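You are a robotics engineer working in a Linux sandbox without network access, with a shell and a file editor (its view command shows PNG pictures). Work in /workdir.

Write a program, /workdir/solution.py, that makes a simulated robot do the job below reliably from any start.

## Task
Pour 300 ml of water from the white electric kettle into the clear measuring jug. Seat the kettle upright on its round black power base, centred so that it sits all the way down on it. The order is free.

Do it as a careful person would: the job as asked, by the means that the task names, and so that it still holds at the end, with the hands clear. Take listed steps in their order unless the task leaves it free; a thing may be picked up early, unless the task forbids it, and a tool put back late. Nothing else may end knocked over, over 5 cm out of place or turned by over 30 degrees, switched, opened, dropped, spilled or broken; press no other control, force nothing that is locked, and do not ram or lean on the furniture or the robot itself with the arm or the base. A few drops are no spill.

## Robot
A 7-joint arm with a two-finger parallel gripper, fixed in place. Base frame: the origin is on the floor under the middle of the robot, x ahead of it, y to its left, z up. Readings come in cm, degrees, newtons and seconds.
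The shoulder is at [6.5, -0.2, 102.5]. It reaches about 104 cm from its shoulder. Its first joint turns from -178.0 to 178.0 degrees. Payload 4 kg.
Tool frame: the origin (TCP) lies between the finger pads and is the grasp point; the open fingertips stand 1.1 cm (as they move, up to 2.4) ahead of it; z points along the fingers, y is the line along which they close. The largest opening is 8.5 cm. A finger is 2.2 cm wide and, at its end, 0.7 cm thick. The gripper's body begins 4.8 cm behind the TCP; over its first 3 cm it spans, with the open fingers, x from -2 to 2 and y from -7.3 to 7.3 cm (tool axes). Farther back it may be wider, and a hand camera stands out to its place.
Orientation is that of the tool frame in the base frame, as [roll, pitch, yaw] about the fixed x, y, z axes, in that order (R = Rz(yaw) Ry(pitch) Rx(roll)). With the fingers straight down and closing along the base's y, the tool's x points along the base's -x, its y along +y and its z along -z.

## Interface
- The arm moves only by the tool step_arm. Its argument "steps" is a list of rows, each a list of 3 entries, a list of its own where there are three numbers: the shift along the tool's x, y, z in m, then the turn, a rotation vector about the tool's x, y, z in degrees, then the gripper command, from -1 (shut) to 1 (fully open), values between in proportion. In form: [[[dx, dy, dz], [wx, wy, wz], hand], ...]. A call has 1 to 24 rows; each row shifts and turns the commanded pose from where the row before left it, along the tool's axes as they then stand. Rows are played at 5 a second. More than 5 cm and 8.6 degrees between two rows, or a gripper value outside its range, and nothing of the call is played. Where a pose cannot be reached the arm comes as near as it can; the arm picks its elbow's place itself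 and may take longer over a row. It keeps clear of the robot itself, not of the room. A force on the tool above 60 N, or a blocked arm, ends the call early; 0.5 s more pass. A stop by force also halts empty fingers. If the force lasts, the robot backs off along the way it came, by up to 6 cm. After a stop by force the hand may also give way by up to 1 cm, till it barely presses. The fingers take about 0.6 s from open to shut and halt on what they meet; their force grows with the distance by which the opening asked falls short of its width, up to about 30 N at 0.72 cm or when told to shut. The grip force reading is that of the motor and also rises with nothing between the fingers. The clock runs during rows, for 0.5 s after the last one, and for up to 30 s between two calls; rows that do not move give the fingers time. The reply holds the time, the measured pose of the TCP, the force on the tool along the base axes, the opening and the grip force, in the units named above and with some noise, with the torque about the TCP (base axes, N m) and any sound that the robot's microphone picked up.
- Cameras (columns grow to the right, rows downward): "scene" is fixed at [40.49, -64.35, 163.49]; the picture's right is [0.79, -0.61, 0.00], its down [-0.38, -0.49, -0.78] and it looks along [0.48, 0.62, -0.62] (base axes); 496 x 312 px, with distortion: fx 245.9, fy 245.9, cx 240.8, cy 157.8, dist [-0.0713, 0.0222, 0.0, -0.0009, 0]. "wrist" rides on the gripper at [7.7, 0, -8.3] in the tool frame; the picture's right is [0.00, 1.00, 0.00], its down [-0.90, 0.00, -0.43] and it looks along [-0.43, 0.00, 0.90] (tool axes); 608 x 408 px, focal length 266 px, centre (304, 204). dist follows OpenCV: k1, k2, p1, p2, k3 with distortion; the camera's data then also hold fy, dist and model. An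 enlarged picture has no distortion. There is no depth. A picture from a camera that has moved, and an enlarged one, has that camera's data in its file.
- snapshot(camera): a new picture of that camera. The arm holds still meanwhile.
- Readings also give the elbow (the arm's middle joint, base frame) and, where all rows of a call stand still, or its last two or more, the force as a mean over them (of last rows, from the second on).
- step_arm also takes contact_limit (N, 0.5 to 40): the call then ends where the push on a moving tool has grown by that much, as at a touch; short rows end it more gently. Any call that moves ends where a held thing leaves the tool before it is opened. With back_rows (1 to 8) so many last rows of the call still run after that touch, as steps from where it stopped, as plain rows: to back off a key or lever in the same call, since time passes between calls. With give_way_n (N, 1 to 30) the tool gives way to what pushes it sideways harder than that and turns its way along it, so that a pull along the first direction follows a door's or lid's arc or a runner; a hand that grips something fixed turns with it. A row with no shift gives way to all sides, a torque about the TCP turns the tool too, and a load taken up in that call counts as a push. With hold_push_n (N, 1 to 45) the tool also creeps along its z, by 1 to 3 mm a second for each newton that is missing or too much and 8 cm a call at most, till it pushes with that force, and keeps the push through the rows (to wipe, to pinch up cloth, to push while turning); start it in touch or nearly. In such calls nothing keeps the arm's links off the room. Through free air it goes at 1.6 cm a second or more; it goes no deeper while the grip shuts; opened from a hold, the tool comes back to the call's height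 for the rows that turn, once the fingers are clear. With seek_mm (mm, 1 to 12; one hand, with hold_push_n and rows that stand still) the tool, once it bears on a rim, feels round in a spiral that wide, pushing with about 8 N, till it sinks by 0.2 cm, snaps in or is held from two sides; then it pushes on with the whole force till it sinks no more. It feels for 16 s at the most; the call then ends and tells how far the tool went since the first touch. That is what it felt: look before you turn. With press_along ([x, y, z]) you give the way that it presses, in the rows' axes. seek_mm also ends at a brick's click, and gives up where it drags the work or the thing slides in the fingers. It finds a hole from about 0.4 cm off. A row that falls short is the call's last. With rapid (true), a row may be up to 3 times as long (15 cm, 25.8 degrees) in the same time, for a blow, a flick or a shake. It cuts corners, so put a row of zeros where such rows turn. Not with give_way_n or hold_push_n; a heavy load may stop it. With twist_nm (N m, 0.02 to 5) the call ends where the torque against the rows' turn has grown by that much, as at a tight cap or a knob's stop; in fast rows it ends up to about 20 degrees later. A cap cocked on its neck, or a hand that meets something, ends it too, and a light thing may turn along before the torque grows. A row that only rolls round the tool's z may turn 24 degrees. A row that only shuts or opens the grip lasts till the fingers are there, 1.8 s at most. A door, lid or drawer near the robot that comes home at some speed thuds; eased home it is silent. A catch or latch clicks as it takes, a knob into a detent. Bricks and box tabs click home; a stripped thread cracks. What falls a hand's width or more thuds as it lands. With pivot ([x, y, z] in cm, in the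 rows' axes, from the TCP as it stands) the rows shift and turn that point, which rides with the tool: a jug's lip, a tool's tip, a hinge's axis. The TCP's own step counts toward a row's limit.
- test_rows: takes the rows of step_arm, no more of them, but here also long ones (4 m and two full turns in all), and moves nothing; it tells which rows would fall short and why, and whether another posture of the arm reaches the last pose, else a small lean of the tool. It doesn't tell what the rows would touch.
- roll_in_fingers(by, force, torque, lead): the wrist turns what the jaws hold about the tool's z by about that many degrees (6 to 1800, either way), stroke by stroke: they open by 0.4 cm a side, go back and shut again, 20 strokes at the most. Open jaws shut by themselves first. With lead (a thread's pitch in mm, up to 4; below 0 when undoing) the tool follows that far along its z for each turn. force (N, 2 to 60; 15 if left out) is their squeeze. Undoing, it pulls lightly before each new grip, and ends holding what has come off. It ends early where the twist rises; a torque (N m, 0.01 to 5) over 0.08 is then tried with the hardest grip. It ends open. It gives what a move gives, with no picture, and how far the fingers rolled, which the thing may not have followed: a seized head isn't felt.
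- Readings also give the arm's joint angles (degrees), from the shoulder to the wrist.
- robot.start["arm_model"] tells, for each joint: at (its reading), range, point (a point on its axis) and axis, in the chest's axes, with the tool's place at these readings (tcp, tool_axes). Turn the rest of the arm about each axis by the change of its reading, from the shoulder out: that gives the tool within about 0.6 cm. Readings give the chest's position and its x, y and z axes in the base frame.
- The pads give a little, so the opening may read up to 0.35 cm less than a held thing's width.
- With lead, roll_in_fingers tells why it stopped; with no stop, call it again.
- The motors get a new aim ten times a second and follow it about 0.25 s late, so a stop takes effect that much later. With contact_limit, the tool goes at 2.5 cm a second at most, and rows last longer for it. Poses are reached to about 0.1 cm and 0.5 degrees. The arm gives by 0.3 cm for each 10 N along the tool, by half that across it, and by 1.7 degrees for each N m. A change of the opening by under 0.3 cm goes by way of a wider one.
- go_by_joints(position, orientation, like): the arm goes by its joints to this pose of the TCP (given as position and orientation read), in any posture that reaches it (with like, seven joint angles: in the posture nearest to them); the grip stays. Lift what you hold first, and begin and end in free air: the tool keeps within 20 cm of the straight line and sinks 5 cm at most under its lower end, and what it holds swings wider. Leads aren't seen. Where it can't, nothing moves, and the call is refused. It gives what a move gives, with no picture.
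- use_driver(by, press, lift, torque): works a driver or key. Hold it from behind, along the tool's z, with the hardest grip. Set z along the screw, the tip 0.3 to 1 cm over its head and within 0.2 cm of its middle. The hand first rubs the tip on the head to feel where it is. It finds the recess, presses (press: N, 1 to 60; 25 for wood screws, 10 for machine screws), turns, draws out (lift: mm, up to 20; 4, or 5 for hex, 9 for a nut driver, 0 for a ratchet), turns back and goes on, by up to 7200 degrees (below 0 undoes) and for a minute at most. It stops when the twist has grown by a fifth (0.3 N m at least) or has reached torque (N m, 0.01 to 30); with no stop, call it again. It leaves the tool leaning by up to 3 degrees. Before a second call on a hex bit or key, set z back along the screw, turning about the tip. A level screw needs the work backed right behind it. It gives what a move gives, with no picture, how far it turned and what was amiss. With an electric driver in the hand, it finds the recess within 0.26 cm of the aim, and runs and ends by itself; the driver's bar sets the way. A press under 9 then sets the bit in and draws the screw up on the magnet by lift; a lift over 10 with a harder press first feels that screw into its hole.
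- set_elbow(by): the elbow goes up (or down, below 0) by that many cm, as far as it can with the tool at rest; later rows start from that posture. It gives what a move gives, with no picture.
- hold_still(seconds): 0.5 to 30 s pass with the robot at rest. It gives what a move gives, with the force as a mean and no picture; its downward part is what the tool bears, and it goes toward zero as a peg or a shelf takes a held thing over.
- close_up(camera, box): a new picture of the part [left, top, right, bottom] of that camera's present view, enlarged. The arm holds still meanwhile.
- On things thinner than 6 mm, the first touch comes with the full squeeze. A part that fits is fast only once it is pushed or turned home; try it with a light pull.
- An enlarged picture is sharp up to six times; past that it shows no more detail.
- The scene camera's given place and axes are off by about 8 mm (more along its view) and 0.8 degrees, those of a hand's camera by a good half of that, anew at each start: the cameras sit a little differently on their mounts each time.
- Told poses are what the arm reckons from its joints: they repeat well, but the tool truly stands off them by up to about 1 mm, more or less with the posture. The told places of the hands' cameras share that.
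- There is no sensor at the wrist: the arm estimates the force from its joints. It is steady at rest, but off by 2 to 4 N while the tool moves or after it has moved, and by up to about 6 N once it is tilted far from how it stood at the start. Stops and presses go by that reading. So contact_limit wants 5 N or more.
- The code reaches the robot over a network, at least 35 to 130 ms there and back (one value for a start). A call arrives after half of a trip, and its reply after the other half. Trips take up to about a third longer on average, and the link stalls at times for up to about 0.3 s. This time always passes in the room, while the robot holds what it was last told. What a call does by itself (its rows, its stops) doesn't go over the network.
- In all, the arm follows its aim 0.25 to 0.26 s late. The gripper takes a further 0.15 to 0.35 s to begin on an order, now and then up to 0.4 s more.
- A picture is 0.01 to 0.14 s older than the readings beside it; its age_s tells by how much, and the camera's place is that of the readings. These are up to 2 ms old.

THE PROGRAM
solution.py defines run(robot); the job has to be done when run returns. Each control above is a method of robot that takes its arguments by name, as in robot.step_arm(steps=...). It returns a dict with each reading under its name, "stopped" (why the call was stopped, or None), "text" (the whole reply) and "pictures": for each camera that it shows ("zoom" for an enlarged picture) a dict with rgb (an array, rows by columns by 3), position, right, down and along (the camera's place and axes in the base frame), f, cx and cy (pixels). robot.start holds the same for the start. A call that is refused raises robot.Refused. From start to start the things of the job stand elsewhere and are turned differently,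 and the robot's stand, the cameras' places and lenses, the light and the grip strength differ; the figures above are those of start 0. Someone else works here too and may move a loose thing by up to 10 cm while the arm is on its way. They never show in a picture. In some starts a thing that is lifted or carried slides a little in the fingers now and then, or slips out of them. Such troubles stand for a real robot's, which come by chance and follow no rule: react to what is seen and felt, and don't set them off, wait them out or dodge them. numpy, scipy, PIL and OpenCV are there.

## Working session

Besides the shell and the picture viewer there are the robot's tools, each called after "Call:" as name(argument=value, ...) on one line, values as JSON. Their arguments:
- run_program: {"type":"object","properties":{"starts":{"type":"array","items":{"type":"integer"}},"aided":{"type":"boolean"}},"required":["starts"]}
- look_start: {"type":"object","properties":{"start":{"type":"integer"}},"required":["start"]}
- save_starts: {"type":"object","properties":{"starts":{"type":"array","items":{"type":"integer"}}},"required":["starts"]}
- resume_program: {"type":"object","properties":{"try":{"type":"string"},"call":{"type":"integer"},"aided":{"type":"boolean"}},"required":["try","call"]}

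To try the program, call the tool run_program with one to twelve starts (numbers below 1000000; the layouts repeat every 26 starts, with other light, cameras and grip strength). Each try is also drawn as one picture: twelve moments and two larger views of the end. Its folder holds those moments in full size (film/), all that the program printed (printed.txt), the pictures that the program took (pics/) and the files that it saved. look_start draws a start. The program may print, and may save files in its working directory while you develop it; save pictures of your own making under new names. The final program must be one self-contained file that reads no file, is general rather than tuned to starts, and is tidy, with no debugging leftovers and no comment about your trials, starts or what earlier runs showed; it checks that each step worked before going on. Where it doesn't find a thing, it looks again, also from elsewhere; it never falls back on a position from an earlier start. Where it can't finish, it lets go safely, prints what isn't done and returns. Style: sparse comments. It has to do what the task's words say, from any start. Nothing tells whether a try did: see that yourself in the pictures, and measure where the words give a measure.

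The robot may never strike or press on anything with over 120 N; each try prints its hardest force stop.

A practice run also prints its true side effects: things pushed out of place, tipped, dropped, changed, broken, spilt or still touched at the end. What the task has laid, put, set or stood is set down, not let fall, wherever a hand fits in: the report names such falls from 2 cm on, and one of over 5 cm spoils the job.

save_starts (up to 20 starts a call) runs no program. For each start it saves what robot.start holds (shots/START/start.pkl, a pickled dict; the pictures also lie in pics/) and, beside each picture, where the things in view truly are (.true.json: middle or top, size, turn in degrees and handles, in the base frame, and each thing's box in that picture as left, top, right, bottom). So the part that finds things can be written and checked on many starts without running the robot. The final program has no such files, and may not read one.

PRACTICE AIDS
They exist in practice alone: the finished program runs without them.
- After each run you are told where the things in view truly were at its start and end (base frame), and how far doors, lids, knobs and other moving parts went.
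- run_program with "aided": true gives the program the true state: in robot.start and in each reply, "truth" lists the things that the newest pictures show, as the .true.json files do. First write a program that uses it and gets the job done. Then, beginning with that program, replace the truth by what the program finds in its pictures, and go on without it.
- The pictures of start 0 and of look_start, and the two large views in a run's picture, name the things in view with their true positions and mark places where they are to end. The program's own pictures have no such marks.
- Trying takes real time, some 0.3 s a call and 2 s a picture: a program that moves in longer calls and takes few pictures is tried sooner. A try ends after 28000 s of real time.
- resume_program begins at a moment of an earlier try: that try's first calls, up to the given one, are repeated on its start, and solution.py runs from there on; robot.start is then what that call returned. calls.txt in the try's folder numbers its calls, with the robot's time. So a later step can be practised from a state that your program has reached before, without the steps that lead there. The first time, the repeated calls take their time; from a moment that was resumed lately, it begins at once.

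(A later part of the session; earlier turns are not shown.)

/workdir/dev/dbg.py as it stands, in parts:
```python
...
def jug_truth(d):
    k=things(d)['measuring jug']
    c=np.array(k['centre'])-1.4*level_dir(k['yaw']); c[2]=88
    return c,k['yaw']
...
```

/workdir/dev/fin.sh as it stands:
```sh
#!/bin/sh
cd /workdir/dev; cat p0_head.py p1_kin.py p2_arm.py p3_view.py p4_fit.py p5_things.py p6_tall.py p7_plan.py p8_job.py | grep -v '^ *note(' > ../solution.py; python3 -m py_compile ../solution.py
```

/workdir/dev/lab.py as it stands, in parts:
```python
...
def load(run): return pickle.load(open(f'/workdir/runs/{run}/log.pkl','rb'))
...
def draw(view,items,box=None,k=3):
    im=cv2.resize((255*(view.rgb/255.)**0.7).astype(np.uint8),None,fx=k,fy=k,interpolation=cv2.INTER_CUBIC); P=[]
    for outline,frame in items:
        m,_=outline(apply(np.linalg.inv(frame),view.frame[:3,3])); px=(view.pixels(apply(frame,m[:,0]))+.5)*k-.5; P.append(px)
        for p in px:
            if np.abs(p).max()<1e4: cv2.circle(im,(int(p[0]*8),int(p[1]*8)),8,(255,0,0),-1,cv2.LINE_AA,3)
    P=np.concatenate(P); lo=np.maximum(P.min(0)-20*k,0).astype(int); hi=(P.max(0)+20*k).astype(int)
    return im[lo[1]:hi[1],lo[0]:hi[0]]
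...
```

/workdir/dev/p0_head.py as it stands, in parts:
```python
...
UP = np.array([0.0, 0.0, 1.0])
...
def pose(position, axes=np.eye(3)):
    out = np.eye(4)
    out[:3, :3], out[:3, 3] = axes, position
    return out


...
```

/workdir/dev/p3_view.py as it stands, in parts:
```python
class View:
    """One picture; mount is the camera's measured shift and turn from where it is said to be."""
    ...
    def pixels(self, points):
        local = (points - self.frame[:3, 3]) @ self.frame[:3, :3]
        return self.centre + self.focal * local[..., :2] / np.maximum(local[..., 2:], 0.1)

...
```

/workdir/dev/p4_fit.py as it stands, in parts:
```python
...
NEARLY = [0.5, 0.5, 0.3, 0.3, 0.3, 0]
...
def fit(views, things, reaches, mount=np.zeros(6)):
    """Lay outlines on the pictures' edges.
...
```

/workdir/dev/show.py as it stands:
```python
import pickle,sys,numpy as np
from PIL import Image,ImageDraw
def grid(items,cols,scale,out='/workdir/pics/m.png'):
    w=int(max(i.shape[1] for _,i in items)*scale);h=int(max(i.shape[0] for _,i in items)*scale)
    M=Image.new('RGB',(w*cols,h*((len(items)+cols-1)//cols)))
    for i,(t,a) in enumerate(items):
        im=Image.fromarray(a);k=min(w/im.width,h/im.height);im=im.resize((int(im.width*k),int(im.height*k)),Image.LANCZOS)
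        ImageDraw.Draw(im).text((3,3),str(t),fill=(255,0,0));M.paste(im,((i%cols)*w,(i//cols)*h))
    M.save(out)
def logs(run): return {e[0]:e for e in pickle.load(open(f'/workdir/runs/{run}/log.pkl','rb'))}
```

```bash
cd /workdir/dev; cat p8_job.py; cat dbg.py e13.py e17.py
```

```text
TARGET = 300
UNTILTED = 65.0
SURVEY = [(b, 25, 69) for b in (55, 35, 15, -5, -25, -45)] + [(b, 38, 42) for b in (-35, -15, 5, 25, 45)]


class Job:
    def __init__(self, robot):
        self.robot, self.arm = robot, Arm(robot)
        self.wrist_mount, self.scene_mount = FIXED, None
        self.kettle = self.base = self.jug = self.planner = self.empty = None
        self.sweeps = self.seatings = self.dip = 0
        self.held = self.seated = self.gauged = self.hidden = False
        self.poured, self.steepest, self.tilt, self.heading = 0.0, UNTILTED, 0.0, 0.0

    def look(self, holding=False):
        return View(self.robot.snapshot(camera="wrist")["pictures"]["wrist"], True, self.wrist_mount, holding)

    def zoom(self, whole, place, radius, height):
        """An enlarged picture of a place, by the camera that took the whole one."""
        box = whole.box(place + np.r_[ring(radius, -1)[:, 0], ring(radius, height)[:, 0]])
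        camera, mount = ("wrist", self.wrist_mount) if whole.wrist else ("scene", self.scene_mount)
        return View(self.robot.close_up(camera=camera, box=box)["pictures"]["zoom"], whole.wrist, mount, whole.holding)

    def go(self, goal, bend):
        if not self.arm.travel(goal, bend, slack=25):
            raise Trouble("the arm found no way")

    def survey(self):
        """Sweep the hand's camera over the counter, each time along another line."""
        views, (aside, out) = [], ((0, 0), (8, -3), (-8, 2))[self.sweeps % 3]
        self.sweeps += 1
        self.arm.fingers(8.5)
        for around, radius, dip in SURVEY:
            place = self.arm.kin.shoulder * [1, 1, 0] + (radius + out) * level_dir(around + aside) + 133 * UP
            self.arm.travel(pose(place, tool_axes(around + aside, dip)), 1)
            views.append(self.look())
        self.find_kettle_and_base(views)
        self.find_jug(views)
        if self.scene_mount is None:
            self.align_scene_camera()

    def find_kettle_and_base(self, views):
        lid = peaks(ring_votes(views, 5.9, 107.7, True), 1)[0][0]
        if self.seatings and np.linalg.norm(lid - self.base[:3, 3]) < 8:
            (self.kettle,), (share,), _ = fit(views, [(kettle_outline, self.kettle, LEANING)], WIDE)
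            note('resurvey', share, E=self.kettle)
            if share > 0.5:
                return
        kettle = max((standing(lid, yaw) for yaw in HEADINGS), key=lambda frame: contrast(views, handle_outline, frame))
        base = pose(peaks(ring_votes(views, 8.95, 89.7, True), 1)[0][0])
        things = [(kettle_outline, kettle, [1, 1, 0, 0, 0, 5]), (base_outline, base, TILTING)]
        found, shares, shift = fit(views, things, (1.5, 0.8, 0.4, 0.3), np.repeat([0.3, 0.25], 3))
        note('survey', *shares, lean(found[-1]))
        if min(shares) < 0.5:
            raise Trouble(f"the {('kettle', 'base')[np.argmin(shares)]} was not found")
        flat = lean(found[1]) < 2 and shares[1] > 0.75
        if flat:
            things[1] = (base_outline, base, FLAT)
            found, _, more = fit(views, things, (1.2, 0.6, 0.3), np.repeat([0.3, 0.25], 3))
            shift += more
        self.kettle, self.base = found
        self.wrist_mount = self.wrist_mount + shift
        if not flat:
            self.inspect_base()

    def inspect_base(self):
        """Measure from above how a base lies that its cord props up."""
        place, views = self.base[:3, 3], []
        for aside in (-30, 0, 30):
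            heading = bearing(place - self.arm.kin.shoulder) + aside
            if self.arm.travel(pose(place - 13 * level_dir(heading) + 29 * UP, tool_axes(heading, 42)), 1):
                views.append(self.zoom(self.look(), place, 12, 4))
        (base,), (share,), _ = fit(views, [(base_outline, self.base, LEANING[:5] + [0])], (1, 0.6, 0.4, 0.25, 0.2))
        note('inspect', len(views), share, *apply(base, SEAT), lean(base), bearing(base[:3, 2]))
        if share > 0.5:
            self.base = base

    def find_jug(self, views):
        """Take a close look at the likeliest places, until one shows the jug."""
        others = [(apply(self.kettle, [3, 0, 0]), 13), (self.base[:3, 3], 10), (self.arm.kin.shoulder, 22)]
        posts = tall_things(views, others)
        for place in jug_places(views, [self.kettle[:3, 3], self.base[:3, 3]]):
            planner = Planner(self.arm.kin, posts, place)
            if self.arm.travel(planner.view_jug(place), 1):
                view = self.zoom(self.look(), place, 7.5, 15)
                (jug,), (share,), _ = fit([view], [(jug_outline, pose(place), NEARLY)], (0.8, 0.4, 0.3, 0.2))
                note('jug', share, apart(jug, pose(place)))
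                if share > 0.66:
                    break
        else:
            raise Trouble("the jug was not found")
        if self.jug is None or np.linalg.norm(place - self.jug) > 1:
            self.empty, self.hidden = None, False
        self.jug, self.planner = place, planner
        self.read_jug(view)

    def align_scene_camera(self):
        view = View(self.robot.start["pictures"]["scene"], False)
        told = view.frame

        def match(mount):
            view.frame = nudged(told, mount)
            return contrast([view], kettle_outline, self.kettle) + contrast([view], base_outline, self.base) / 2

        coarse = max((np.r_[0, 0, 0, a, b, 0] for a, b in np.mgrid[-3:3:16j, -3:3:16j].reshape(2, -1).T), key=match)
        view.frame = nudged(told, coarse)
        things = [(kettle_outline, self.kettle), (base_outline, self.base), (jug_outline, pose(self.jug))]
        self.scene_mount = coarse + fit([view], [thing + (FIXED,) for thing in things], (1.2, 0.8, 0.6), np.full(6, 0.8))[2]

    def see_kettle(self):
        (kettle,), (share,), _ = fit([self.look()], [(kettle_outline, self.kettle, [1, 1, 0, 0, 0, 3])], WIDE[1:])
        note('see', share, apart(kettle, self.kettle), E=kettle)
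        if share < 0.5 or apart(kettle, self.kettle) > 2:
            raise Trouble("the kettle is not where it was")
        self.kettle = kettle

    def see_held(self):
        thing = (handle_outline, self.arm.aim @ np.linalg.inv(hung()), [0.3, 0.3, 0.3, 2, 2, 3])
        (kettle,), (share,), _ = fit([self.look()], [thing], (1.2, 0.8, 0.5, 0.3))
        note('held', share, apart(kettle, thing[1]), E=kettle)
        if share < 0.5 or apart(kettle, thing[1]) > 3:
            raise Trouble("the kettle does not hang on the fingers as it should")
        return kettle

    def turn_kettle(self, slide, angle, pinch):
        """Slide and turn it on the counter by the top of its handle."""
        arm = self.arm
        arm.fingers(6.4)
        self.go(hovering(self.kettle @ pinch, arm.kin.shoulder), 1)
        self.see_kettle()
        try:
            arm.follow([shifted(self.kettle @ pinch, 6 * UP)], settle=1)
            self.see_kettle()
            arm.follow([shifted(self.kettle @ pinch, 4 * UP), self.kettle @ pinch], cm=1.2, contact_limit=10)
            arm.fingers(0)
            if not 1.5 < arm.reply["width"] < 3:
                raise Trouble("the fingers missed the handle")
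            way = [shifted(self.kettle, slide) @ spin(a) for a in np.linspace(0, angle, int(abs(angle) / 4) + 2)]
            arm.follow([kettle @ pinch for kettle in way], cm=0.8, settle=1)
            self.kettle = way[-1]
        finally:
            arm.fingers(6)
            arm.attempt([shifted(arm.aim, 6 * UP), hovering(arm.aim, arm.kin.shoulder)], cm=2.5)
        self.see_kettle()

    def hook_kettle(self):
        """Put both fingers through the handle, spread them and lift."""
        arm = self.arm
        self.dip = self.planner.entry([self.kettle])[1][0]
        arm.fingers(3.5)
        self.go(hooking(self.kettle, self.dip)[0], -1)
        self.see_kettle()
        try:
            arm.follow(hooking(self.kettle, self.dip)[:3], cm=3, degrees=5)
            arm.raise_elbow()
            self.see_kettle()
            arm.follow(hooking(self.kettle, self.dip)[2:], cm=1.5, degrees=4, contact_limit=10)
        except Trouble:
            self.withdraw()
            raise
        arm.fingers(8.5)
        self.held, self.seated = True, False
        arm.follow([shifted(arm.aim, 2 * UP), shifted(self.kettle, 3 * UP) @ hung()], cm=0.8, degrees=2, settle=2)
        self.see_held()
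        self.rise()

    def pick_up(self):
        if apart(self.kettle, self.base) > 8:
            cost, slide, angle, pinch = self.planner.grab(self.kettle, self.base[:3, 3])
            note('plan', cost, np.linalg.norm(slide), angle)
            if angle or slide.any():
                self.turn_kettle(slide, angle, pinch)
        self.hook_kettle()

    def rise(self):
        kettle = self.arm.aim @ np.linalg.inv(hung())
        self.arm.follow([lowering(kettle, self.arm.kin.shoulder)[0] @ hung()], cm=2)

    def set_down(self, kettle):
        """Lower it until its weight is off the fingers; returns the views taken as the hand leaves."""
        arm = self.arm
        arm.attempt([shifted(kettle, 1.2 * UP) @ hung()], cm=0.5)
        hanging = arm.push()
        for depth in np.arange(0, kettle[2, 3] - COUNTER + 2.5, 0.3):
            if not arm.attempt([shifted(kettle, -depth * UP) @ hung()], cm=0.4) or arm.push() > hanging + 10:
                break
        note('down', depth, hanging, arm.reply['force'][2])
        self.kettle, self.held = shifted(kettle, min(0, 0.5 - depth) * UP), False
        self.dip = self.planner.entry([self.kettle])[1][0]
        return self.withdraw()

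    def withdraw(self):
        arm, way, views = self.arm, hooking(self.kettle, self.dip), []
        arm.fingers(3.5)
        for stop in way[::-1]:
            if apart(stop, way[-1]) > apart(arm.aim, way[-1]) - 1.5:
                arm.attempt([stop], cm=1.2 if apart(stop, way[-1]) < 10 else 3, degrees=4)
                views.append(self.look())
        return views

    def put_back(self):
        """Stand the kettle where it was taken from."""
        way = lowering(self.kettle, self.arm.kin.shoulder)
        if apart(self.arm.aim, way[2] @ hung()) > 5:
            self.tilt_to(0)
            self.rise()
            self.arm.swing(way[0] @ hung())
            self.arm.follow(way[1:3] @ hung(), cm=1.5)
        self.set_down(way[3])

    def glimpse(self):
        """The scene camera's view of the jug, with the kettle out of its way meanwhile."""
        arm, whole = self.arm, View(self.robot.start["pictures"]["scene"], False, self.scene_mount)
        aside = self.planner.aside(arm.aim @ np.linalg.inv(hung()), self.jug, whole.frame[:3, 3])
        arm.follow([shifted(arm.aim, aside)], cm=2.5, settle=3)
        view = self.zoom(whole, self.jug, 7.5, 15)
        if aside.any():
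            arm.follow([shifted(arm.aim, -aside)], cm=2.5)
        return view

    def read_jug(self, view, empty=None):
        """Whether a close view shows the jug in its place; takes its level too, if that shows."""
        jug, score = search(view, jug_outline, pose(self.jug), 8)
        note('sight', view.wrist, score, apart(jug, pose(self.jug)))
        if score < 0.4 or apart(jug, pose(self.jug)) > 1.5:
            return False
        jug = fit([view], [(jug_outline, jug, NEARLY)], (0.4, 0.3, 0.3))[0][0]
        water = water_in(wall_steps(view, jug) - (wall_steps(empty, jug) if empty else 0))
        if water and self.steepest > UNTILTED:
            self.poured, self.gauged = water, True
        note('read', self.steepest, water, score)
        return True

    def check_jug(self):
        """See that the jug still stands under the lip, and read it."""
        for _ in range(3):
            view = self.glimpse()
            if self.read_jug(view, self.empty) and (self.gauged or self.steepest < 79):
                self.empty = view if self.steepest == UNTILTED else self.empty
                return
        self.hidden = True
        raise Trouble("the scene camera does not show the jug and its level")

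    def tilt_to(self, tilt):
        if tilt != self.tilt:
            way = np.linspace(self.tilt, tilt, int(abs(tilt - self.tilt) / 3) + 2)[1:]
            self.tilt = tilt
            self.arm.follow([pouring(self.jug, self.heading, t) @ hung(t) for t in way], cm=3)

    def short(self):
        return self.poured < TARGET - 9 and self.steepest < (98 if self.poured else 85)

    def fill(self):
        """Pour by steps of the tilt. A step gives some 11 ml, and 22 ml more for each degree that it adds."""
        self.heading = self.planner.pour(self.jug)
        self.arm.swing(pouring(self.jug, self.heading, 0) @ hung())
        self.see_held()
        if not self.hidden:  # a hidden jug is read by the hand's camera, with the kettle put back after each step
            self.check_jug()
            self.tilt_to(50)
            self.check_jug()
        while self.short():
            need = TARGET - self.poured
            step = np.clip((need - 35 * (need > 60) - 11) / 22, 0.1, 5)
            self.steepest, self.gauged = self.steepest + step, False
            self.poured += 11 + 22 * step if self.poured else 0
            self.tilt_to(self.steepest)
            self.robot.hold_still(seconds=2.5)
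            self.tilt_to(self.steepest - 12)
            self.check_jug()
        self.tilt_to(0)

    def find_base(self):
        """Look at the base past the kettle, until two sightings agree."""
        freedom = TILTING if self.seatings and lean(self.base) > 1 else FLAT
        for distance in (36, 43, 31):
            self.arm.swing(self.planner.view_base(self.base[:3, 3], distance) @ hung())
            view = self.look(holding=True)
            base, score = search(view, base_outline, self.base, 13)
            base = fit([view], [(base_outline, base, freedom)], (1.2, 0.8, 0.4, 0.3))[0][0]
            note('base', score, apart(base, self.base))
            if score > 0.35 and apart(base, self.base) < 1.2:
                self.base = between(self.base, base, 2)[0]
                return
            if score > 0.35:
                self.base = base
        raise Trouble("the base was not found")

    def seat(self):
        self.find_base()
        way = self.planner.seat(self.base, upright=self.seatings > 0)
        self.arm.swing(way[0] @ hung())
        slip = (self.see_held() - way[0])[:3, 3] * [1, 1, 0]
        way[:, :3, 3] -= slip - unit(slip) * min(0.25, np.linalg.norm(slip))
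        note('slip', *slip)
        self.arm.follow(way[1:3] @ hung(), cm=1.5)
        self.seatings += 1
        views = self.set_down(way[3])
        (kettle,), (share,), _ = fit(views[1:], [(kettle_outline, self.kettle, LEANING)], WIDE)
        error = kettle[:3, 3] - apply(self.base, SEAT)
        note('seated', share, *error, lean(kettle), E=kettle)
        if share < 0.5:
            raise Trouble("the kettle is not where it was set down")
        self.kettle = kettle
        self.seated = (np.linalg.norm(error[:2]) < 1.2 and error[2] < 0.6 and kettle[2, 3] > COUNTER + 1
                       and lean(kettle) < np.clip(lean(self.base) + 0.5, 2, 6))

    def work(self, pour):
        if self.planner is None:
            self.survey()
        self.pick_up()
        if pour and self.short():
            self.fill()
        self.seat()

    def let_go(self):
        """Free the hand in a place known to be clear, and have the counter surveyed anew."""
        for way_out in (self.put_back, self.seat, self.put_back):
            try:
                if self.held:
                    way_out()
            except (Trouble, self.robot.Refused) as trouble:
                print(f"Could not set the kettle down there: {trouble}.")
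        self.planner = None

    def missing(self):
        checks = (("the level in the jug could not be read", self.gauged),
                  (f"the jug holds about {self.poured:.0f} ml", abs(self.poured - TARGET) < 25),
                  ("the kettle is not seated on its base", self.seated))
        return [what for what, done in checks if not done]


def run(robot):
    job = Job(robot)
    for pour in [True] * 8 + [False] * 3:
        try:
            job.work(pour)
        except (Trouble, robot.Refused) as trouble:
            print(f"Starting over: {trouble}.")
            job.let_go()
        if job.held or (not (pour and job.short()) and (job.seated or job.seatings >= 3)):
            break
    if job.missing():
        print(f"Not done: {'; '.join(job.missing())}.")
    else:
        print(f"Done: the jug holds about {job.poured:.0f} ml and the kettle is seated on its base.")

import pickle, time
def things(d):
    out={}
    for t in d['truth']: out.setdefault(t['name'],{}).update(t)
    return out
def kettle_truth(d):
    k=things(d)['electric kettle']
    c=np.array(k['centre'])-3.15*level_dir(k['yaw']); c[2]=k['foot_top_z'][0]
    return c,k['yaw']
def jug_truth(d):
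    k=things(d)['measuring jug']
    c=np.array(k['centre'])-1.4*level_dir(k['yaw']); c[2]=88
    return c,k['yaw']
def rep(A,tag,sec=0.5):
    r=A.robot.hold_still(seconds=sec); A.reply=r
    k=things(r).get('electric kettle',{}) if 'truth' in r else {}
    print(tag,r['t'],'F',r['mean force'][2],'w',r['width'],r['grasp_force'],'K',k.get('centre'),k.get('yaw'),k.get('tilt'))
    return r
KPTS={('electric kettle','centre'):[3.15,0,9.8],('electric kettle','handles'):[12.51,0.0,11.3],('kettle lid','centre'):[.34,0.0,19.9],('kettle lid','handles'):[-1.28,0,22.2],('kettle lid','pivot'):[6.16,0,19.9],
 ('kettle switch','centre'):[5.58,-9.64,2.2],('kettle switch','handles'):[5.84,-10.07,2.6],('kettle switch','pivot'):[3.63,-6.26,2.2]}
def kpose(d):
    t=things(d); a=[];b=[]
    for (n,f),p in KPTS.items():
        if n in t and f in t[n]: a.append(p); b.append(np.ravel(t[n][f]))
    if len(a)<4: return None
    a=np.array(a);b=np.array(b); u=a-a.mean(0); v=b-b.mean(0)
    if 'kettle lid' in t: u=np.r_[u,[[0,8,0]]]; v=np.r_[v,[8*np.array(t['kettle lid']['axis'])]]
    R=Rotation.align_vectors(v,u)[0].as_matrix()
    return pose(b.mean(0)-R@a.mean(0),R)
def dpose(T0,T1,at=(12.5,0,11.6)):
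    D=np.linalg.inv(T0)@T1
    return 'r %d %d %d'%tuple(np.round(turn_of(D[:3,:3])))+' s %.1f %.1f %.1f'%tuple(apply(D,at)-at)

AFTER=None; NOTES=[]; CUR={}
def note(tag,*v,E=None):
    s=tag+' '+' '.join('%.2f'%x if isinstance(x,(float,np.floating)) else str(x) for x in v)
    if E is not None and CUR.get('truth'):
        T=kpose({'truth':CUR['truth']})
        if T is not None: s+=' | '+dpose(T,E,(0,0,0))
    NOTES.append('%.0f #%d %s'%(CUR.get('t',0),len(CUR['log']),s))
_run=run
def run(robot):
    log=CUR['log']=[]; last={'r':robot.start}; jobs=[]
    def rec(tag,r):
        a=last['r']; CUR['truth']=r.get('truth')
        for p in r['pictures'].values(): log.append((tag,p,a['position'],a['orientation'],a['joint angles'],r.get('truth'),a['width']))
        return r
    def who():
        import sys; f=sys._getframe(2); n=[]
        while f and len(n)<4: n.append(f.f_code.co_name); f=f.f_back
        return '/'.join(x for x in n[1:] if x not in('work','run'))
    rec('start',robot.start)
    class R:
        def __getattr__(s,k):
            f=getattr(robot,k)
            if k not in('step_arm','go_by_joints','set_elbow','hold_still'): return f
            def g(**kw):
                try: r=f(**kw)
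                except robot.Refused as e: note('REFUSED',k,str(e)[:200],np.round(kw.get('like',0)),np.round(last['r']['joint angles'])); raise
                last['r']=r; CUR['t']=r['t']
                if r['stopped'] or 'out of reach' in r['text']: note('STOP',k,str(r['stopped'])[:50],np.round(r['position']),np.round(r['joint angles']),np.round(r['force']),[l for l in r['text'].split('\n') if 'out of reach' in l])
                if k=='go_by_joints': note('joints',np.round(kw['like']),np.round(r['joint angles']))
                import re
                for l in r['text'].split('\n'):
                    if re.search('sound|heard',l,re.I): note('SOUND',l[:100])
                return r
            return g
        def snapshot(s,**k): return rec(who(),robot.snapshot(**k))
        def close_up(s,**k): return rec('Z'+who(),robot.close_up(**k))
    init=Job.__init__
    def ini(self,r): init(self,r); jobs.append(self)
    Job.__init__=ini
    try:
        _run(R()); J=jobs[0]
        if AFTER: AFTER(J)
    finally:
        open('notes.txt','w').write('\n'.join(NOTES)+'\n')
        pickle.dump(log,open('log.pkl','wb')); pickle.dump({k:getattr(jobs[0],k) for k in ('wrist_mount','scene_mount','jug','base','kettle')},open('job.pkl','wb'))

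FAULT={(30,5):'jug',(36,-7):'kettle',(31,6):'blind',(45,15):'kettle2'}
_survey=Job.survey; _glimpse=Job.glimpse; _tilt=Job.tilt_to
def fault(J):
    c=jug_truth(J.robot.start)[0][:2]
    return next((v for k,v in FAULT.items() if np.linalg.norm(c-k)<.8),None)
def survey(J):
    _survey(J); f=fault(J); note('fault',f)
    if J.sweeps>1: return
    if f=='jug': J.jug=J.jug+[6,6,0]
    if f=='jug2': J.jug=J.jug+[0,-3,0]
    if f=='kettle': J.kettle=shifted(J.kettle,[-5,-7,0])
    if f=='kettle2': J.kettle=shifted(J.kettle,[3,2,0])
    if f=='base': J.base=shifted(J.base,[-6,7,0])
    if f=='base2': J.base=shifted(J.base,[2,-9,0])
def glimpse(J):
    v=_glimpse(J)
    if fault(J)=='blind': v.rgb=0*v.rgb+100; v.gray=0*v.gray+100
    return v
def tilt_to(J,t):
    _tilt(J,t)
    if fault(J)=='pour' and J.sweeps==1 and t>79: J.robot.hold_still(seconds=2.5); raise Trouble('fake')
Job.survey=survey; Job.glimpse=glimpse; Job.tilt_to=tilt_to
```

```bash
cd /workdir/dev; ./fin.sh; python3 sm.py 040 | cut -c1-900 | head -80; cat t53.py; cat t45.py; cat lab.py; cat sm.py
```

```text
4(L4); #2R; #2R; #2R; #6R; #7R; #8R; #13 places 1.29 1.15 1.02; #15 jug 0.64 0.13; #17 jug 0.59 2.55; #19 jug 0.61 1.05; #21 jug 0.46 0.52; #23 jug 0.51 0.88; #25 jug 0.30 0.34; #38 jug 0.65 0.55; #40 jug 0.55 2.42; #42 jug 0.54 0.49; #44 jug 0.39 2.44; #46 jug 0.41 1.32; #48 jug 0.58 1.09; #61R; 75.0:-(0.40@1.26) 80.0:152~ 84.6:275~ 85.2:303~; seated 0.87 0.09 0.23 0.22 0.91 | r 1 1 0 s -0.2 0.2 0.3; 
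5(L5); #6R; #7R; #8R; #15 jug 0.70 0.36; plan 61.46 12.00 35.00; #16 see 0.16 1.59 | r 0 0 2 s -3.2 -9.4 -0.0; #29 jug 0.72 0.29; plan 10.70 12.00 -90.00; 75.0:50 80.0:170 83.8:268 84.8:301; seated 0.82 0.11 -0.16 -0.20 0.40 | r 0 0 1 s -0.2 0.1 -0.1; 
12(L12); #7R; #13 survey 0.97 0.89 10.56; #19 inspect 3 0.96 90.08 13.27 91.21 10.03 176.04; #21 jug 0.68 0.22; 75.0:90 80.0:214 81.8:272 82.6:299; #37 down 0.90 -10.46 0.40; seated 0.89 -0.16 0.10 -0.35 9.24 | r 0 0 1 s 0.1 0.0 0.2; #47 down 2.40 -10.51 2.50; seated 0.89 0.30 0.10 -0.43 6.89 | r 1 0 1 s 0.1 0.1 0.2; #54 see 0.91 0.80 | r 1 0 5 s 0.1 -0.8 0.2; #57 down 2.10 -10.15 0.80; seated 0.87 0.12 -0.02 -0.75 3.34 | r 1 0 0 s 0.1 0.1 0.2; 
18(L18); #6R; #7R; #8R; plan 8.92 0.00 -20.00; 75.0:64 80.0:178 83.4:268 84.4:297; seated 0.86 0.20 -0.10 0.12 0.87 | r 1 0 -1 s 0.1 0.4 0.2; 
19(L19); #13 survey 0.96 0.85 3.43; #19 inspect 3 0.91 82.75 0.85 90.29 3.01 81.04; #21 jug 0.66 0.68; #23 jug 0.48 3.46; #25 jug 0.28 1.67; #27 jug 0.50 0.96; #29 jug 0.31 0.98; #31 jug 0.37 0.73; #36R; #42 survey 0.94 0.86 3.21; #48 inspect 3 0.92 82.74 0.83 90.28 2.92 72.64; #50 jug 0.67 0.82; 65.0:-(0.52@1.46) 75.0:77 80.0:203 82.3:265~ 83.4:296~; #65 base 0.58 1.30; #66 base 0.69 1.13; #67 down 0.90 -3.88 7.10; seated 0.85 0.66 0.12 0.67 9.34 | r 1 0 0 s 0.1 0.1 0.2; #76 base 0.55 0.58; #77 down 1.80 -3.33 8.30; seated 0.91 0.71 0.25 0.61 10.72 | r 1 0 0 s 0.1 0.1 0.2; #86 base 0.62 0.60; #87 held 0.95 1.07 | r -1 0 0 s 0.1 -0.1 0.2; #87 down 1.20 -5.86 6.20; seated 0.87 0.69 0.06 0.44 9.63 | r 1 0 0 s 0.0 0.1 0.2; 
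20(L20); #7R; #13 survey 0.98 0.67 0.97; #19 inspect 3 0.85 87.08 8.47 90.79 6.68 43.44; #21R; #21R; #21R; #21R; #32 survey 0.98 0.69 2.52; #38 inspect 3 0.86 87.06 8.44 90.77 6.56 41.95; #40R; #40R; #40R; #40R; #51 survey 0.98 0.62 0.72; #57 inspect 3 0.82 87.01 8.53 90.65 6.44 48.64; #59R; #59R; #59R; #59R; #70 survey 0.97 0.65 4.45; #76 inspect 3 0.84 87.09 8.45 90.79 6.54 41.29; #78R; #83R; #89 survey 0.97 0.73 1.60; #95 inspect 3 0.84 87.05 8.49 90.74 6.50 44.16; #97R; #97R; #97R; #97R; #98R; #98R; #98R; #108 survey 0.97 0.64 0.70; #114 inspect 3 0.83 87.13 8.45 90.78 6.85 39.58; 75.0:57 80.0:167 84.0:265 85.1:301; seated 0.88 0.83 -0.24 0.10 4.42 | r 1 0 0 s 0.0 0.2 0.2; 
21(L21); #7R; #8R; plan 6.50 0.00 -70.00; #23 sight False 0.00 11.31; #24 sight False 0.00 11.31; #25 sight False 0.00 11.31; #46 held 0.98 0.97 | r -1 -1 -2 s 0.2 -0.0 0.4; #48 sight False 0.00 11.31; #49 sight False 0.00 11.31; #50 sight False 0.00 11.31; #76 sight False 0.00 11.31; #77 sight False 0.00 11.31; #78 sight False 0.00 11.31; 75.0:61; #99 held 0.97 1.28 | r 0 0 2 s 0.1 -0.5 0.2; #101 sight False 0.00 11.31; #102 sight False 0.00 11.31; #103 sight False 0.00 11.31; 80.0:271; #129 sight False 0.00 11.31; #130 sight False 0.00 11.31; #131 sight False 0.00 11.31; 80.8:273; #154 sight False 0.00 11.31; #155 sight False 0.00 11.31; #156 sight False 0.00 11.31; 81.6:277; #182 sight False 0.00 11.31; #183 sight False 0.00 11.31; #184 sight False 0.00 11.31; 82.1:283; #210 sight False 0.00 11.31; #211 sight False 0.00 11.31; #212 sight False 0.00 11.31; 82.4:287; #235 see 0.80 0.91 
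22(L22); #7R; #16 see 0.23 3.23 | r 0 0 -18 s 5.2 4.4 0.0; #21R; #32R; 80.0:160 84.3:261 85.5:302~; seated 0.82 0.39 -0.03 0.05 0.95 | r 1 0 1 s -0.0 0.2 0.1; 
24(L24); #6R; #7R; #8R; #15R; 75.0:86 80.0:204 82.3:264 83.4:289~ 83.5:304; seated 0.81 -0.00 -0.11 0.04 0.71 | r 1 0 0 s -0.0 0.2 0.1; 
25(L25); #7R; #8R; #15 jug 0.70 0.24; plan 7.81 8.00 -120.00; 75.0:67 80.0:183 83.2:265 84.3:298~; seated 0.86 -0.08 -0.11 0.09 1.15 | r 1 1 0 s 0.1 0.2 0.2; 
exec(open('lab.py').read()); import sys,os
it=[]
def parts(view,jug):
    out=[]
    for name,ol in (('rim',lambda e:(ring(6,14.54),False)),('foot',lambda e:(ring(4.91,.1,lambda o:o@e>0),False)),('L',lambda e:(jug_outline(e)[0][-60:-30],False)),('R',lambda e:(jug_outline(e)[0][-30:],False))):
        out.append(search(view,ol,shifted(jug,[.01,.01,0]),.01)[1])
    return out
for d in sorted(glob.glob('../runs/037*')):
    L=load(d.split('/')[-1]); J=pickle.load(open(d+'/job.pkl','rb'))
    for l in open(d+'/notes.txt'):
        w=l.split()
        if w[2]!='cand' or float(w[5])<.36: continue
        V=View(L[int(w[3])][1],True,J['wrist_mount']); P=pose([float(w[6]),float(w[7]),88]); jug,sc=search(V,jug_outline,P,1.2)
        (j2,),(sh,),_=fit([V],[(jug_outline,jug,[.5,.5,.3,.3,.3,0])],(.4,.3,.2))
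        print(d[12:],w[4],w[5],'share %.2f'%sh,np.round(parts(V,j2),2),w[6:8])
        if float(w[5])>.47: it.append((d[12:]+' '+w[5],draw(V,[(jug_outline,j2)],k=1)))
grid(it,6,.6)
exec(open('lab.py').read()); import sys
it=[]
for a in sys.argv[1:]:
    run,ids=a.split(':'); L=load(run)
    for i in map(int,ids.split(',')):
        e=L[i]; it.append(('%s %d %s'%(run[4:],i,e[0][:14]),(255*(e[1]['rgb']/255.)**.7).astype(np.uint8)))
grid(it,3,1)
import pickle,glob,time,json,numpy as np
for f in ('p0_head','p1_kin','p2_arm','p3_view','dbg'): exec(open(f'/workdir/dev/{f}.py').read())
from show import grid
np.set_printoptions(precision=2,suppress=True,linewidth=170)
def load(run): return pickle.load(open(f'/workdir/runs/{run}/log.pkl','rb'))
def alltruth(L):
    out={}
    for e in L:
        for k,v in things({'truth':e[5]}).items(): out.setdefault(k,{}).update(v)
    return {'truth':list(out.values())}
SURV=['019_start%d'%s for s in (38,45,46,49,6,15,10,1)]
exec(open('/workdir/dev/p4_fit.py').read())
from scipy.interpolate import CubicSpline
def draw(view,items,box=None,k=3):
    im=cv2.resize((255*(view.rgb/255.)**0.7).astype(np.uint8),None,fx=k,fy=k,interpolation=cv2.INTER_CUBIC); P=[]
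    for outline,frame in items:
        m,_=outline(apply(np.linalg.inv(frame),view.frame[:3,3])); px=(view.pixels(apply(frame,m[:,0]))+.5)*k-.5; P.append(px)
        for p in px:
            if np.abs(p).max()<1e4: cv2.circle(im,(int(p[0]*8),int(p[1]*8)),8,(255,0,0),-1,cv2.LINE_AA,3)
    P=np.concatenate(P); lo=np.maximum(P.min(0)-20*k,0).astype(int); hi=(P.max(0)+20*k).astype(int)
    return im[lo[1]:hi[1],lo[0]:hi[0]]
def ktrue(tr):
    c,yaw=kettle_truth(tr); T=kpose(tr)
    if T is not None: c=np.r_[T[:2,3],88]; yaw=bearing(T[:3,0])
    return pose(c,turn(yaw*UP))
exec(open('/workdir/dev/p5_things.py').read())
exec(open('/workdir/dev/p6_tall.py').read())
def topmap(V,posts,extra=()):
    P=np.dstack([GRID,np.full(GRID.shape[:2],88.)]); acc=[]
    for v in V:
        px=v.pixels(P); im=v.sample(v.rgb,px).astype(float); im[~v.shows(px)]=np.nan; acc.append(im)
    import warnings; warnings.simplefilter('ignore')
    im=np.nan_to_num(np.nanmedian(acc,0)).astype(np.uint8); im=cv2.resize(im,None,fx=1.5,fy=1.5)
    f=lambda p:(int((p[0]-5)/CELL*1.5),int((p[1]+80)/CELL*1.5))
    for p in posts: cv2.circle(im,f(p),2,(0,160,0) if p[2]<97 else (0,0,255) if p[2]<103 else (255,0,0),-1)
    for a,b,c in extra: cv2.line(im,f(a),f(b),c,2)
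    return np.ascontiguousarray(im.transpose(1,0,2)[::-1,::-1])
exec(open('/workdir/dev/p7_plan.py').read())
import sys,glob,re
for d in sorted(glob.glob(f'/workdir/runs/{sys.argv[1]}_start*'),key=lambda d:int(d.split('start')[1])):
    try: N=open(d+'/notes.txt').read().split('\n')
    except: continue
    s=int(d.split('start')[1]); o=['%d(L%d)'%(s,s%26)]; reads=[]; wat=None
    for l in N:
        w=l.split()
        if len(w)<3: continue
        t=w[2]
        if t=='water': wat=w; continue
        if t=='sight' and float(w[4])>.5 and float(w[5])<1: continue
        if t=='read':
            if w[4]!='None': reads.append('%.1f:%.0f'%(float(w[3]),float(w[4]))+('~' if abs(float(wat[5]))>.3 else '')+('(%s)'%wat[3] if float(wat[3])<.72 else ''))
            elif float(wat[3])>.35 or float(w[3])>76: reads.append('%.1f:-(%s@%s)'%(float(w[3]),wat[3],wat[4]))
            continue
        if reads: o.append(' '.join(reads)); reads=[]
        if t=='see' and float(w[3])>.68 and float(w[4])<.6: continue
        if t=='held' and float(w[3])>.75 and float(w[4])<.9: continue
        if t in('pinch','slip') or (t=='down' and .1<float(w[3])<.7) or (t=='base' and float(w[3])>.6 and float(w[4])<.6): continue
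        if t=='survey' and min(map(float,w[3:-1]))>.75 and float(w[-1])<2 or t=='jug' and float(w[3])>.74 or t=='places' and float(w[3])>1.3 or t=='fault' or t=='joints' or t=='read' and w[3]=='65.00': continue
        if t=='plan' and float(w[3])<6: continue
        o.append(w[1]+'R' if t=='REFUSED' else ' '.join(w[1:] if t not in('plan','seated') else w[2:]))
    print('; '.join(o+[' '.join(reads)]))
```

Call:
run_program(starts=[104,105], aided=false)

```text
start 104: the program ran to its end; ended at 604 s after 633 calls; force stops 0; side effects: none; picture: runs/041_start104/film.png
truly, at the start (base frame, cm): electric kettle middle [36.1, 23.8, 97.8], turned 26.0 degrees; measuring jug middle [41.1, -1.8, 95.2], turned 111.0 degrees; kettle base top [84.4, 7.7, 89.7], turned -79.0 degrees; kettle lid middle [33.6, 22.6, 107.9], turned to -0.0 degrees (shut 0.0, open 82.0); kettle switch middle [42.6, 16.2, 90.2], turned to -0.0 degrees (shut 0.0, open 14.0); teaspoon middle [56.0, 29.5, 88.7], turned -82.0 degrees; tumbler middle [69.2, 30.5, 95.0], turned -90.0 degrees
truly, at the end (base frame, cm): electric kettle middle [36.1, 23.8, 97.8], turned 26.0 degrees; measuring jug middle [41.1, -1.8, 95.2], turned 111.0 degrees; kettle base top [84.4, 7.7, 89.7], turned -79.0 degrees; teapot lid middle [74.4, -32.5, 100.9], turned 0.0 degrees; lid middle [89.0, -19.0, 104.7], turned -90.0 degrees; teapot middle [74.0, -32.5, 93.9], turned 0.0 degrees; glass storage jar middle [89.0, -19.0, 96.2], turned -90.0 degrees; kitchen scale middle [71.5, -12.5, 88.9], turned -90.0 degrees; kitchen scale tare button middle [62.9, -18.0, 89.9], slid to -0.0 (shut 0.0, open 0.2); cereal bowl middle [102.4, -22.0, 111.7], turned -90.0 degrees; dial middle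 [102.4, -37.0, 113.1], turned to 0.0 degrees (shut 0.0, open 355.0); kitchen timer middle [102.4, -37.0, 110.0], turned -90.0 degrees; kettle base plug middle [96.9, -7.0, 97.5], turned -90.0 degrees; lunch box lid middle [102.1, 0.0, 115.0], turned to -0.0 degrees (shut 0.0, open 105.0); lunch box middle [102.4, 0.0, 110.4], turned -93.0 degrees; dish cloth middle [45.9, -26.3, 89.4], its own corners [[43.8, -22.6, 88.1], [40.0, -28.3, 88.1], [53.1, -33.5, 88.1], [55.4, -14.9, 88.1]], 30% lying open
truly, parts that move: kettle lid turns from 0 (shut) to 82 (open) degrees: -0 at the start, -0 to -0 on the way, -0 at the end; kettle switch turns from 0 (shut) to 14 (open) degrees: -0 at the start, -0 to -0 on the way, -0 at the end; lunch box lid turns from 0 (shut) to 105 (open) degrees: -0 at the start, -0 to -0 on the way, -0 at the end; kitchen scale tare button slides from 0 (shut) to 2 (open) mm: -0 at the start, -0 to -0 on the way, -0 at the end; dial turns from 0 (shut) to 355 (open) degrees: 0 at the start, 0 to 0 on the way, 0 at the end; top drawer slides from 0 (shut) to 475 (open) mm: 0 at the start, 0 to 0 on the way, 0 at the end
Starting over: the jug was not found.
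Starting over: the jug was not found.
Starting over: the jug was not found.
Starting over: the jug was not found.
Starting over: the jug was not found.
Starting over: the jug was not found.
Starting over: the jug was not found.
Starting over: the jug was not found.
Starting over: the jug was not found.
Starting over: the jug was not found.
Starting over: the jug was not found.
Not done: the level in the jug could not be read; the jug holds about 0 ml; the kettle is not seated on its base.

start 105: the program ran to its end; ended at 266 s after 195 calls; force stops 0; side effects: none; picture: runs/041_start105/film.png
truly, at the start (base frame, cm): electric kettle middle [30.7, 28.4, 97.8], turned 118.0 degrees; measuring jug middle [30.9, 1.5, 95.2], turned 166.0 degrees; kettle base top [68.8, 21.4, 89.7], turned -84.0 degrees; kettle lid middle [32.0, 25.9, 107.9], turned to -0.0 degrees (shut 0.0, open 82.0); kettle switch middle [38.0, 35.1, 90.2], turned to -0.0 degrees (shut 0.0, open 14.0); teaspoon middle [51.0, 39.5, 88.7], turned -82.0 degrees; tumbler middle [64.2, 40.5, 95.0], turned -90.0 degrees
truly, at the end (base frame, cm): electric kettle middle [67.5, 18.4, 99.4], turned -113.0 degrees; measuring jug middle [30.9, 1.5, 95.2], turned 166.0 degrees; kettle lid middle [68.7, 21.0, 109.5], turned to -0.0 degrees (shut 0.0, open 82.0); kettle switch middle [57.7, 20.0, 91.8], turned to 0.0 degrees (shut 0.0, open 14.0); kettle base middle [68.8, 21.4, 89.1], turned -84.0 degrees; tumbler middle [64.2, 40.5, 95.0], turned -90.0 degrees; kitchen scale middle [66.5, -2.5, 88.9], turned -90.0 degrees; lunch box lid middle [97.1, 10.0, 115.0], turned to -0.0 degrees (shut 0.0, open 105.0); lid middle [84.0, -9.0, 104.7], turned -90.0 degrees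; teaspoon middle [51.0, 39.5, 88.7], turned -82.0 degrees; lunch box middle [97.4, 10.0, 110.4], turned -93.0 degrees; kettle base cord middle [84.6, 10.7, 90.6]; teacup middle [97.4, 31.0, 111.4], turned -60.0 degrees; kettle base plug middle [91.9, 3.0, 97.5], turned -90.0 degrees
truly, parts that move: kettle lid turns from 0 (shut) to 82 (open) degrees: -0 at the start, -0 to -0 on the way, -0 at the end; kettle switch turns from 0 (shut) to 14 (open) degrees: -0 at the start, -0 to -0 on the way, 0 at the end; kitchen scale tare button slides from 0 (shut) to 2 (open) mm: -0 at the start, -0 to -0 on the way, -0 at the end; lunch box lid turns from 0 (shut) to 105 (open) degrees: -0 at the start, -0 to -0 on the way, -0 at the end; dial turns from 0 (shut) to 355 (open) degrees: 0 at the start, 0 to 0 on the way, 0 at the end; top drawer slides from 0 (shut) to 475 (open) mm: 0 at the start, 0 to 0 on the way, 0 at the end; second drawer slides from 0 (shut) to 475 (open) mm: 0 at the start, 0 to 0 on the way, 0 at the end
Starting over: the jug was not found.
Done: the jug holds about 304 ml and the kettle is seated on its base.
```

```bash
cd /workdir/dev; ls ../runs/041_start104/pics | head -40; cat > t56.py <<'EOF'
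exec(open('lab.py').read()); import sys,os
it=[]
for d in sorted(glob.glob('../runs/040*')):
    L=load(d.split('/')[-1]); J=pickle.load(open(d+'/job.pkl','rb'))
    tj=jug_truth({'truth':L[0][5]})[0]
    n=0
    for i,e in enumerate(L):
        if e[0].startswith('Z') and 'find_jug' in e[0]:
            V=View(e[1],True,J['wrist_mount'])
            px=V.pixels(tj+7*UP)
            if np.abs(px-np.array(V.gray.shape[::-1])/2).max()>100: continue
            (j2,),(sh,),_=fit([V],[(jug_outline,pose(tj),NEARLY)],(.8,.4,.3,.2))
            print(d[12:],i,V.gray.shape,'%.2f'%sh,V.focal)
            it.append((d[12:]+' %.2f'%sh,draw(V,[(jug_outline,j2)],k=1))); n+=1
            break
grid(it,5,.7)
EOF
python3 t56.py
```

```text
000_scene.json
000_scene.png
000_wrist.json
000_wrist.png
005_wrist.json
005_wrist.png
008_wrist.json
008_wrist.png
011_wrist.json
011_wrist.png
014_wrist.json
014_wrist.png
018_wrist.json
018_wrist.png
021_wrist.json
021_wrist.png
024_wrist.json
024_wrist.png
028_wrist.json
028_wrist.png
031_wrist.json
031_wrist.png
034_wrist.json
034_wrist.png
038_wrist.json
038_wrist.png
046_wrist.json
046_wrist.png
047_zoom.json
047_zoom.png
050_wrist.json
050_wrist.png
051_zoom.json
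051_zoom.png
055_wrist.json
055_wrist.png
056_zoom.json
056_zoom.png
059_wrist.json
059_wrist.png
start12 20 (408, 608) 0.70 710.5
start18 14 (408, 608) 0.89 724.7
start19 20 (408, 608) 0.66 729.5
start20 20 (408, 608) 0.86 724.7
start21 14 (408, 608) 0.77 754.9
start22 14 (408, 608) 0.86 719.9
start24 14 (408, 608) 0.91 749.7
start25 14 (408, 608) 0.70 719.9
start4 14 (408, 608) 0.61 719.9
start5 14 (408, 608) 0.79 705.8
```

View /workdir/pics/m.png

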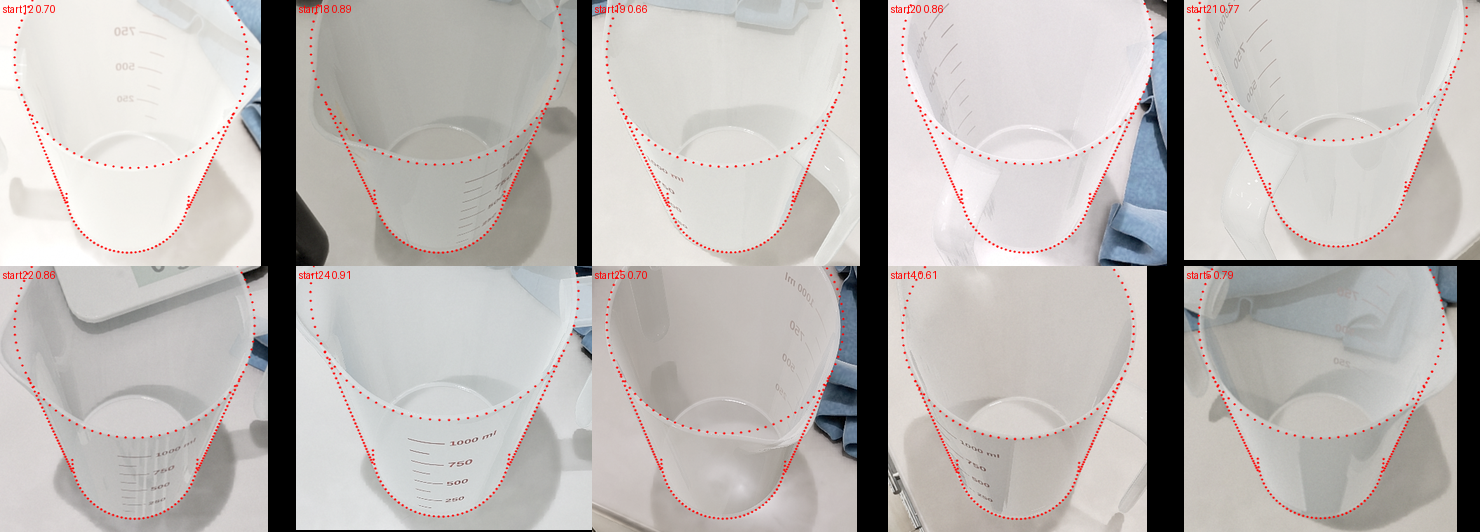

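```bash
cd /workdir/dev; grep -E 'REFUSED|joints|STOP|jug|plan' ../runs/040_start20/notes.txt | head -24 | cut -c1-330; echo; grep -E 'REFUSED|joints|STOP' ../runs/040_start4/notes.txt | head -14 | cut -c1-330; echo;  grep -E 'REFUSED|joints|STOP' ../runs/040_start24/notes.txt | head -14 | cut -c1-330; python3 - <<'EOF'
import pickle
s=pickle.load(open('/workdir/shots/0/start.pkl','rb'))
print(s['arm_model']['range'])
EOF
```

```text
18 #7 REFUSED go_by_joints it found no way there; nothing moved [-45. -15.  -0.  69.   0. 106.  -0.] [ 19. -21.  25.  69.  24. 111. -27.]
46 #21 jug 0.86 0.26
46 #21 plan 4.52 4.00 70.00
53 #21 REFUSED go_by_joints it found no way there; nothing moved [ 86. -20.  -0. 108.  31.  78. -96.] [-56. -59. -21. 107. -49. 103.  11.]
54 #21 REFUSED go_by_joints it found no way there; nothing moved [ 63. -19.  -0.  70.   0. 108.   0.] [-56. -59. -21. 107. -49. 103.  11.]
54 #21 REFUSED go_by_joints it found no way there; nothing moved [  4. -39. -10.  89. -25. 105.   6.] [-56. -59. -21. 107. -49. 103.  11.]
54 #21 REFUSED go_by_joints it found no way there; nothing moved [-26. -49. -16.  98. -37. 104.   8.] [-56. -59. -21. 107. -49. 103.  11.]
63 #22 joints [ 43. -19.  -0.  70.   0. 108.   0.] [ 42. -19.  -0.  70.  -0. 108.   0.]
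99 #40 jug 0.88 0.24
99 #40 plan 4.54 4.00 70.00
106 #40 REFUSED go_by_joints it found no way there; nothing moved [ 86. -20.  -0. 108.  31.  78. -96.] [-57. -59. -20. 107. -50. 104.  13.]
107 #40 REFUSED go_by_joints it found no way there; nothing moved [ 47. -13.  -0.  67.   0. 105.   0.] [-57. -59. -20. 107. -50. 104.  13.]
107 #40 REFUSED go_by_joints it found no way there; nothing moved [ -5. -36. -10.  87. -25. 105.   6.] [-57. -59. -20. 107. -50. 104.  13.]
107 #40 REFUSED go_by_joints it found no way there; nothing moved [-31. -48. -15.  97. -37. 105.   9.] [-57. -59. -20. 107. -50. 104.  13.]
118 #41 joints [ 27. -13.  -0.  67.  -0. 105.   0.] [ 25. -13.  -1.  67.  -1. 105.   1.]
151 #59 jug 0.86 0.26
151 #59 plan 4.58 4.00 70.00
158 #59 REFUSED go_by_joints it found no way there; nothing moved [ 86. -20.  -0. 108.  31.  78. -96.] [-56. -59. -20. 108. -50. 104.  12.]
159 #59 REFUSED go_by_joints it found no way there; nothing moved [ 55. -15.  -0.  69.  -0. 106.   0.] [-56. -59. -20. 108. -50. 104.  12.]
159 #59 REFUSED go_by_joints it found no way there; nothing moved [ -1. -37. -10.  88. -25. 105.   6.] [-56. -59. -20. 108. -50. 104.  12.]
159 #59 REFUSED go_by_joints it found no way there; nothing moved [-29. -48. -15.  98. -37. 104.   9.] [-56. -59. -20. 108. -50. 104.  12.]
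171 #60 joints [ 35. -15.  -0.  69.   0. 106.  -0.] [ 34. -15.  -1.  69.  -0. 106.   0.]
208 #78 jug 0.88 0.22
208 #78 plan 4.53 4.00 70.00

1 #2 REFUSED go_by_joints it found no way there; nothing moved [ 55. -16.  -0.  69.   0. 106.   0.] [ 90.  11.  11.  54.  -2. 116. 100.]
1 #2 REFUSED go_by_joints it found no way there; nothing moved [ 72.  -2.   5.  61.  -1. 111.  50.] [ 90.  11.  11.  54.  -2. 116. 100.]
3 #2 joints [ 81.   4.   8.  58.  -2. 113.  75.] [ 81.   4.   8.  58.  -2. 113.  75.]
3 #2 REFUSED go_by_joints it found no way there; nothing moved [ 72.  -2.   5.  61.  -1. 111.  50.] [ 81.   4.   8.  58.  -2. 113.  75.]
12 #6 REFUSED go_by_joints it found no way there; nothing moved [-25. -16.  -0.  69.  -0. 106.   0.] [ 37. -21.  24.  69.  23. 111. -26.]
14 #7 REFUSED go_by_joints it found no way there; nothing moved [-45. -16.  -0.  69.   0. 106.  -0.] [ 30. -23.  27.  69.  29. 114. -33.]
16 #8 REFUSED go_by_joints it found no way there; nothing moved [-35. -20.  -0.  88.   0.  64.   0.] [ 33. -28.  26.  88.  42.  77. -35.]
40 #13 joints [-73.  -3.  -0.  98. -21. 107. 135.] [-66.  -3.   6.  98. -20. 107. 135.]
102 #36 joints [-73.  -3.  -0.  98. -20. 107. 136.] [-65.  -3.   7.  98. -20. 107. 135.]
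140 #53 joints [-53. -13.  -0.  67.  -0. 105.   0.] [-53. -13.  -0.  67.   0. 105.  -0.]
143 #54 joints [-43. -17.  -0.  87.   0.  63.   0.] [-42. -17.   1.  86.   0.  63.  -0.]
163 #59 joints [-73.  -3.  -0.  98. -21. 107. 135.] [-60.  -3.  12.  98. -20. 107. 134.]
184 #61 REFUSED go_by_joints it found no way there; nothing moved [ 111.    5.    0.  104. -119.  -98.  -25.] [  58.   12.  -62.  103. -113. -109.  -31.]

16 #6 REFUSED go_by_joints it found no way there; nothing moved [-25. -15.  -0.  69.  -0. 106.   0.] [ 39. -22.  25.  69.  24. 111. -27.]
18 #7 REFUSED go_by_joints it found no way there; nothing moved [-45. -15.  -0.  69.   0. 106.  -0.] [ 28. -23.  27.  69.  28. 113. -32.]
20 #8 REFUSED go_by_joints it found no way there; nothing moved [-35. -20.  -0.  88.  -0.  64.   0.] [ 31. -27.  26.  88.  40.  76. -34.]
53 #15 REFUSED go_by_joints it found no way there; nothing moved [ 104.    6.    0.  103. -115.  -90.  -21.] [  66.   10.  -44.  102. -111.  -97.  -25.]
[[-175.0, 175.0], [-126.0, 126.0], [-175.0, 175.0], [2.0, 145.0], [-175.0, 175.0], [-117.0, 117.0], [-175.0, 175.0]]
```

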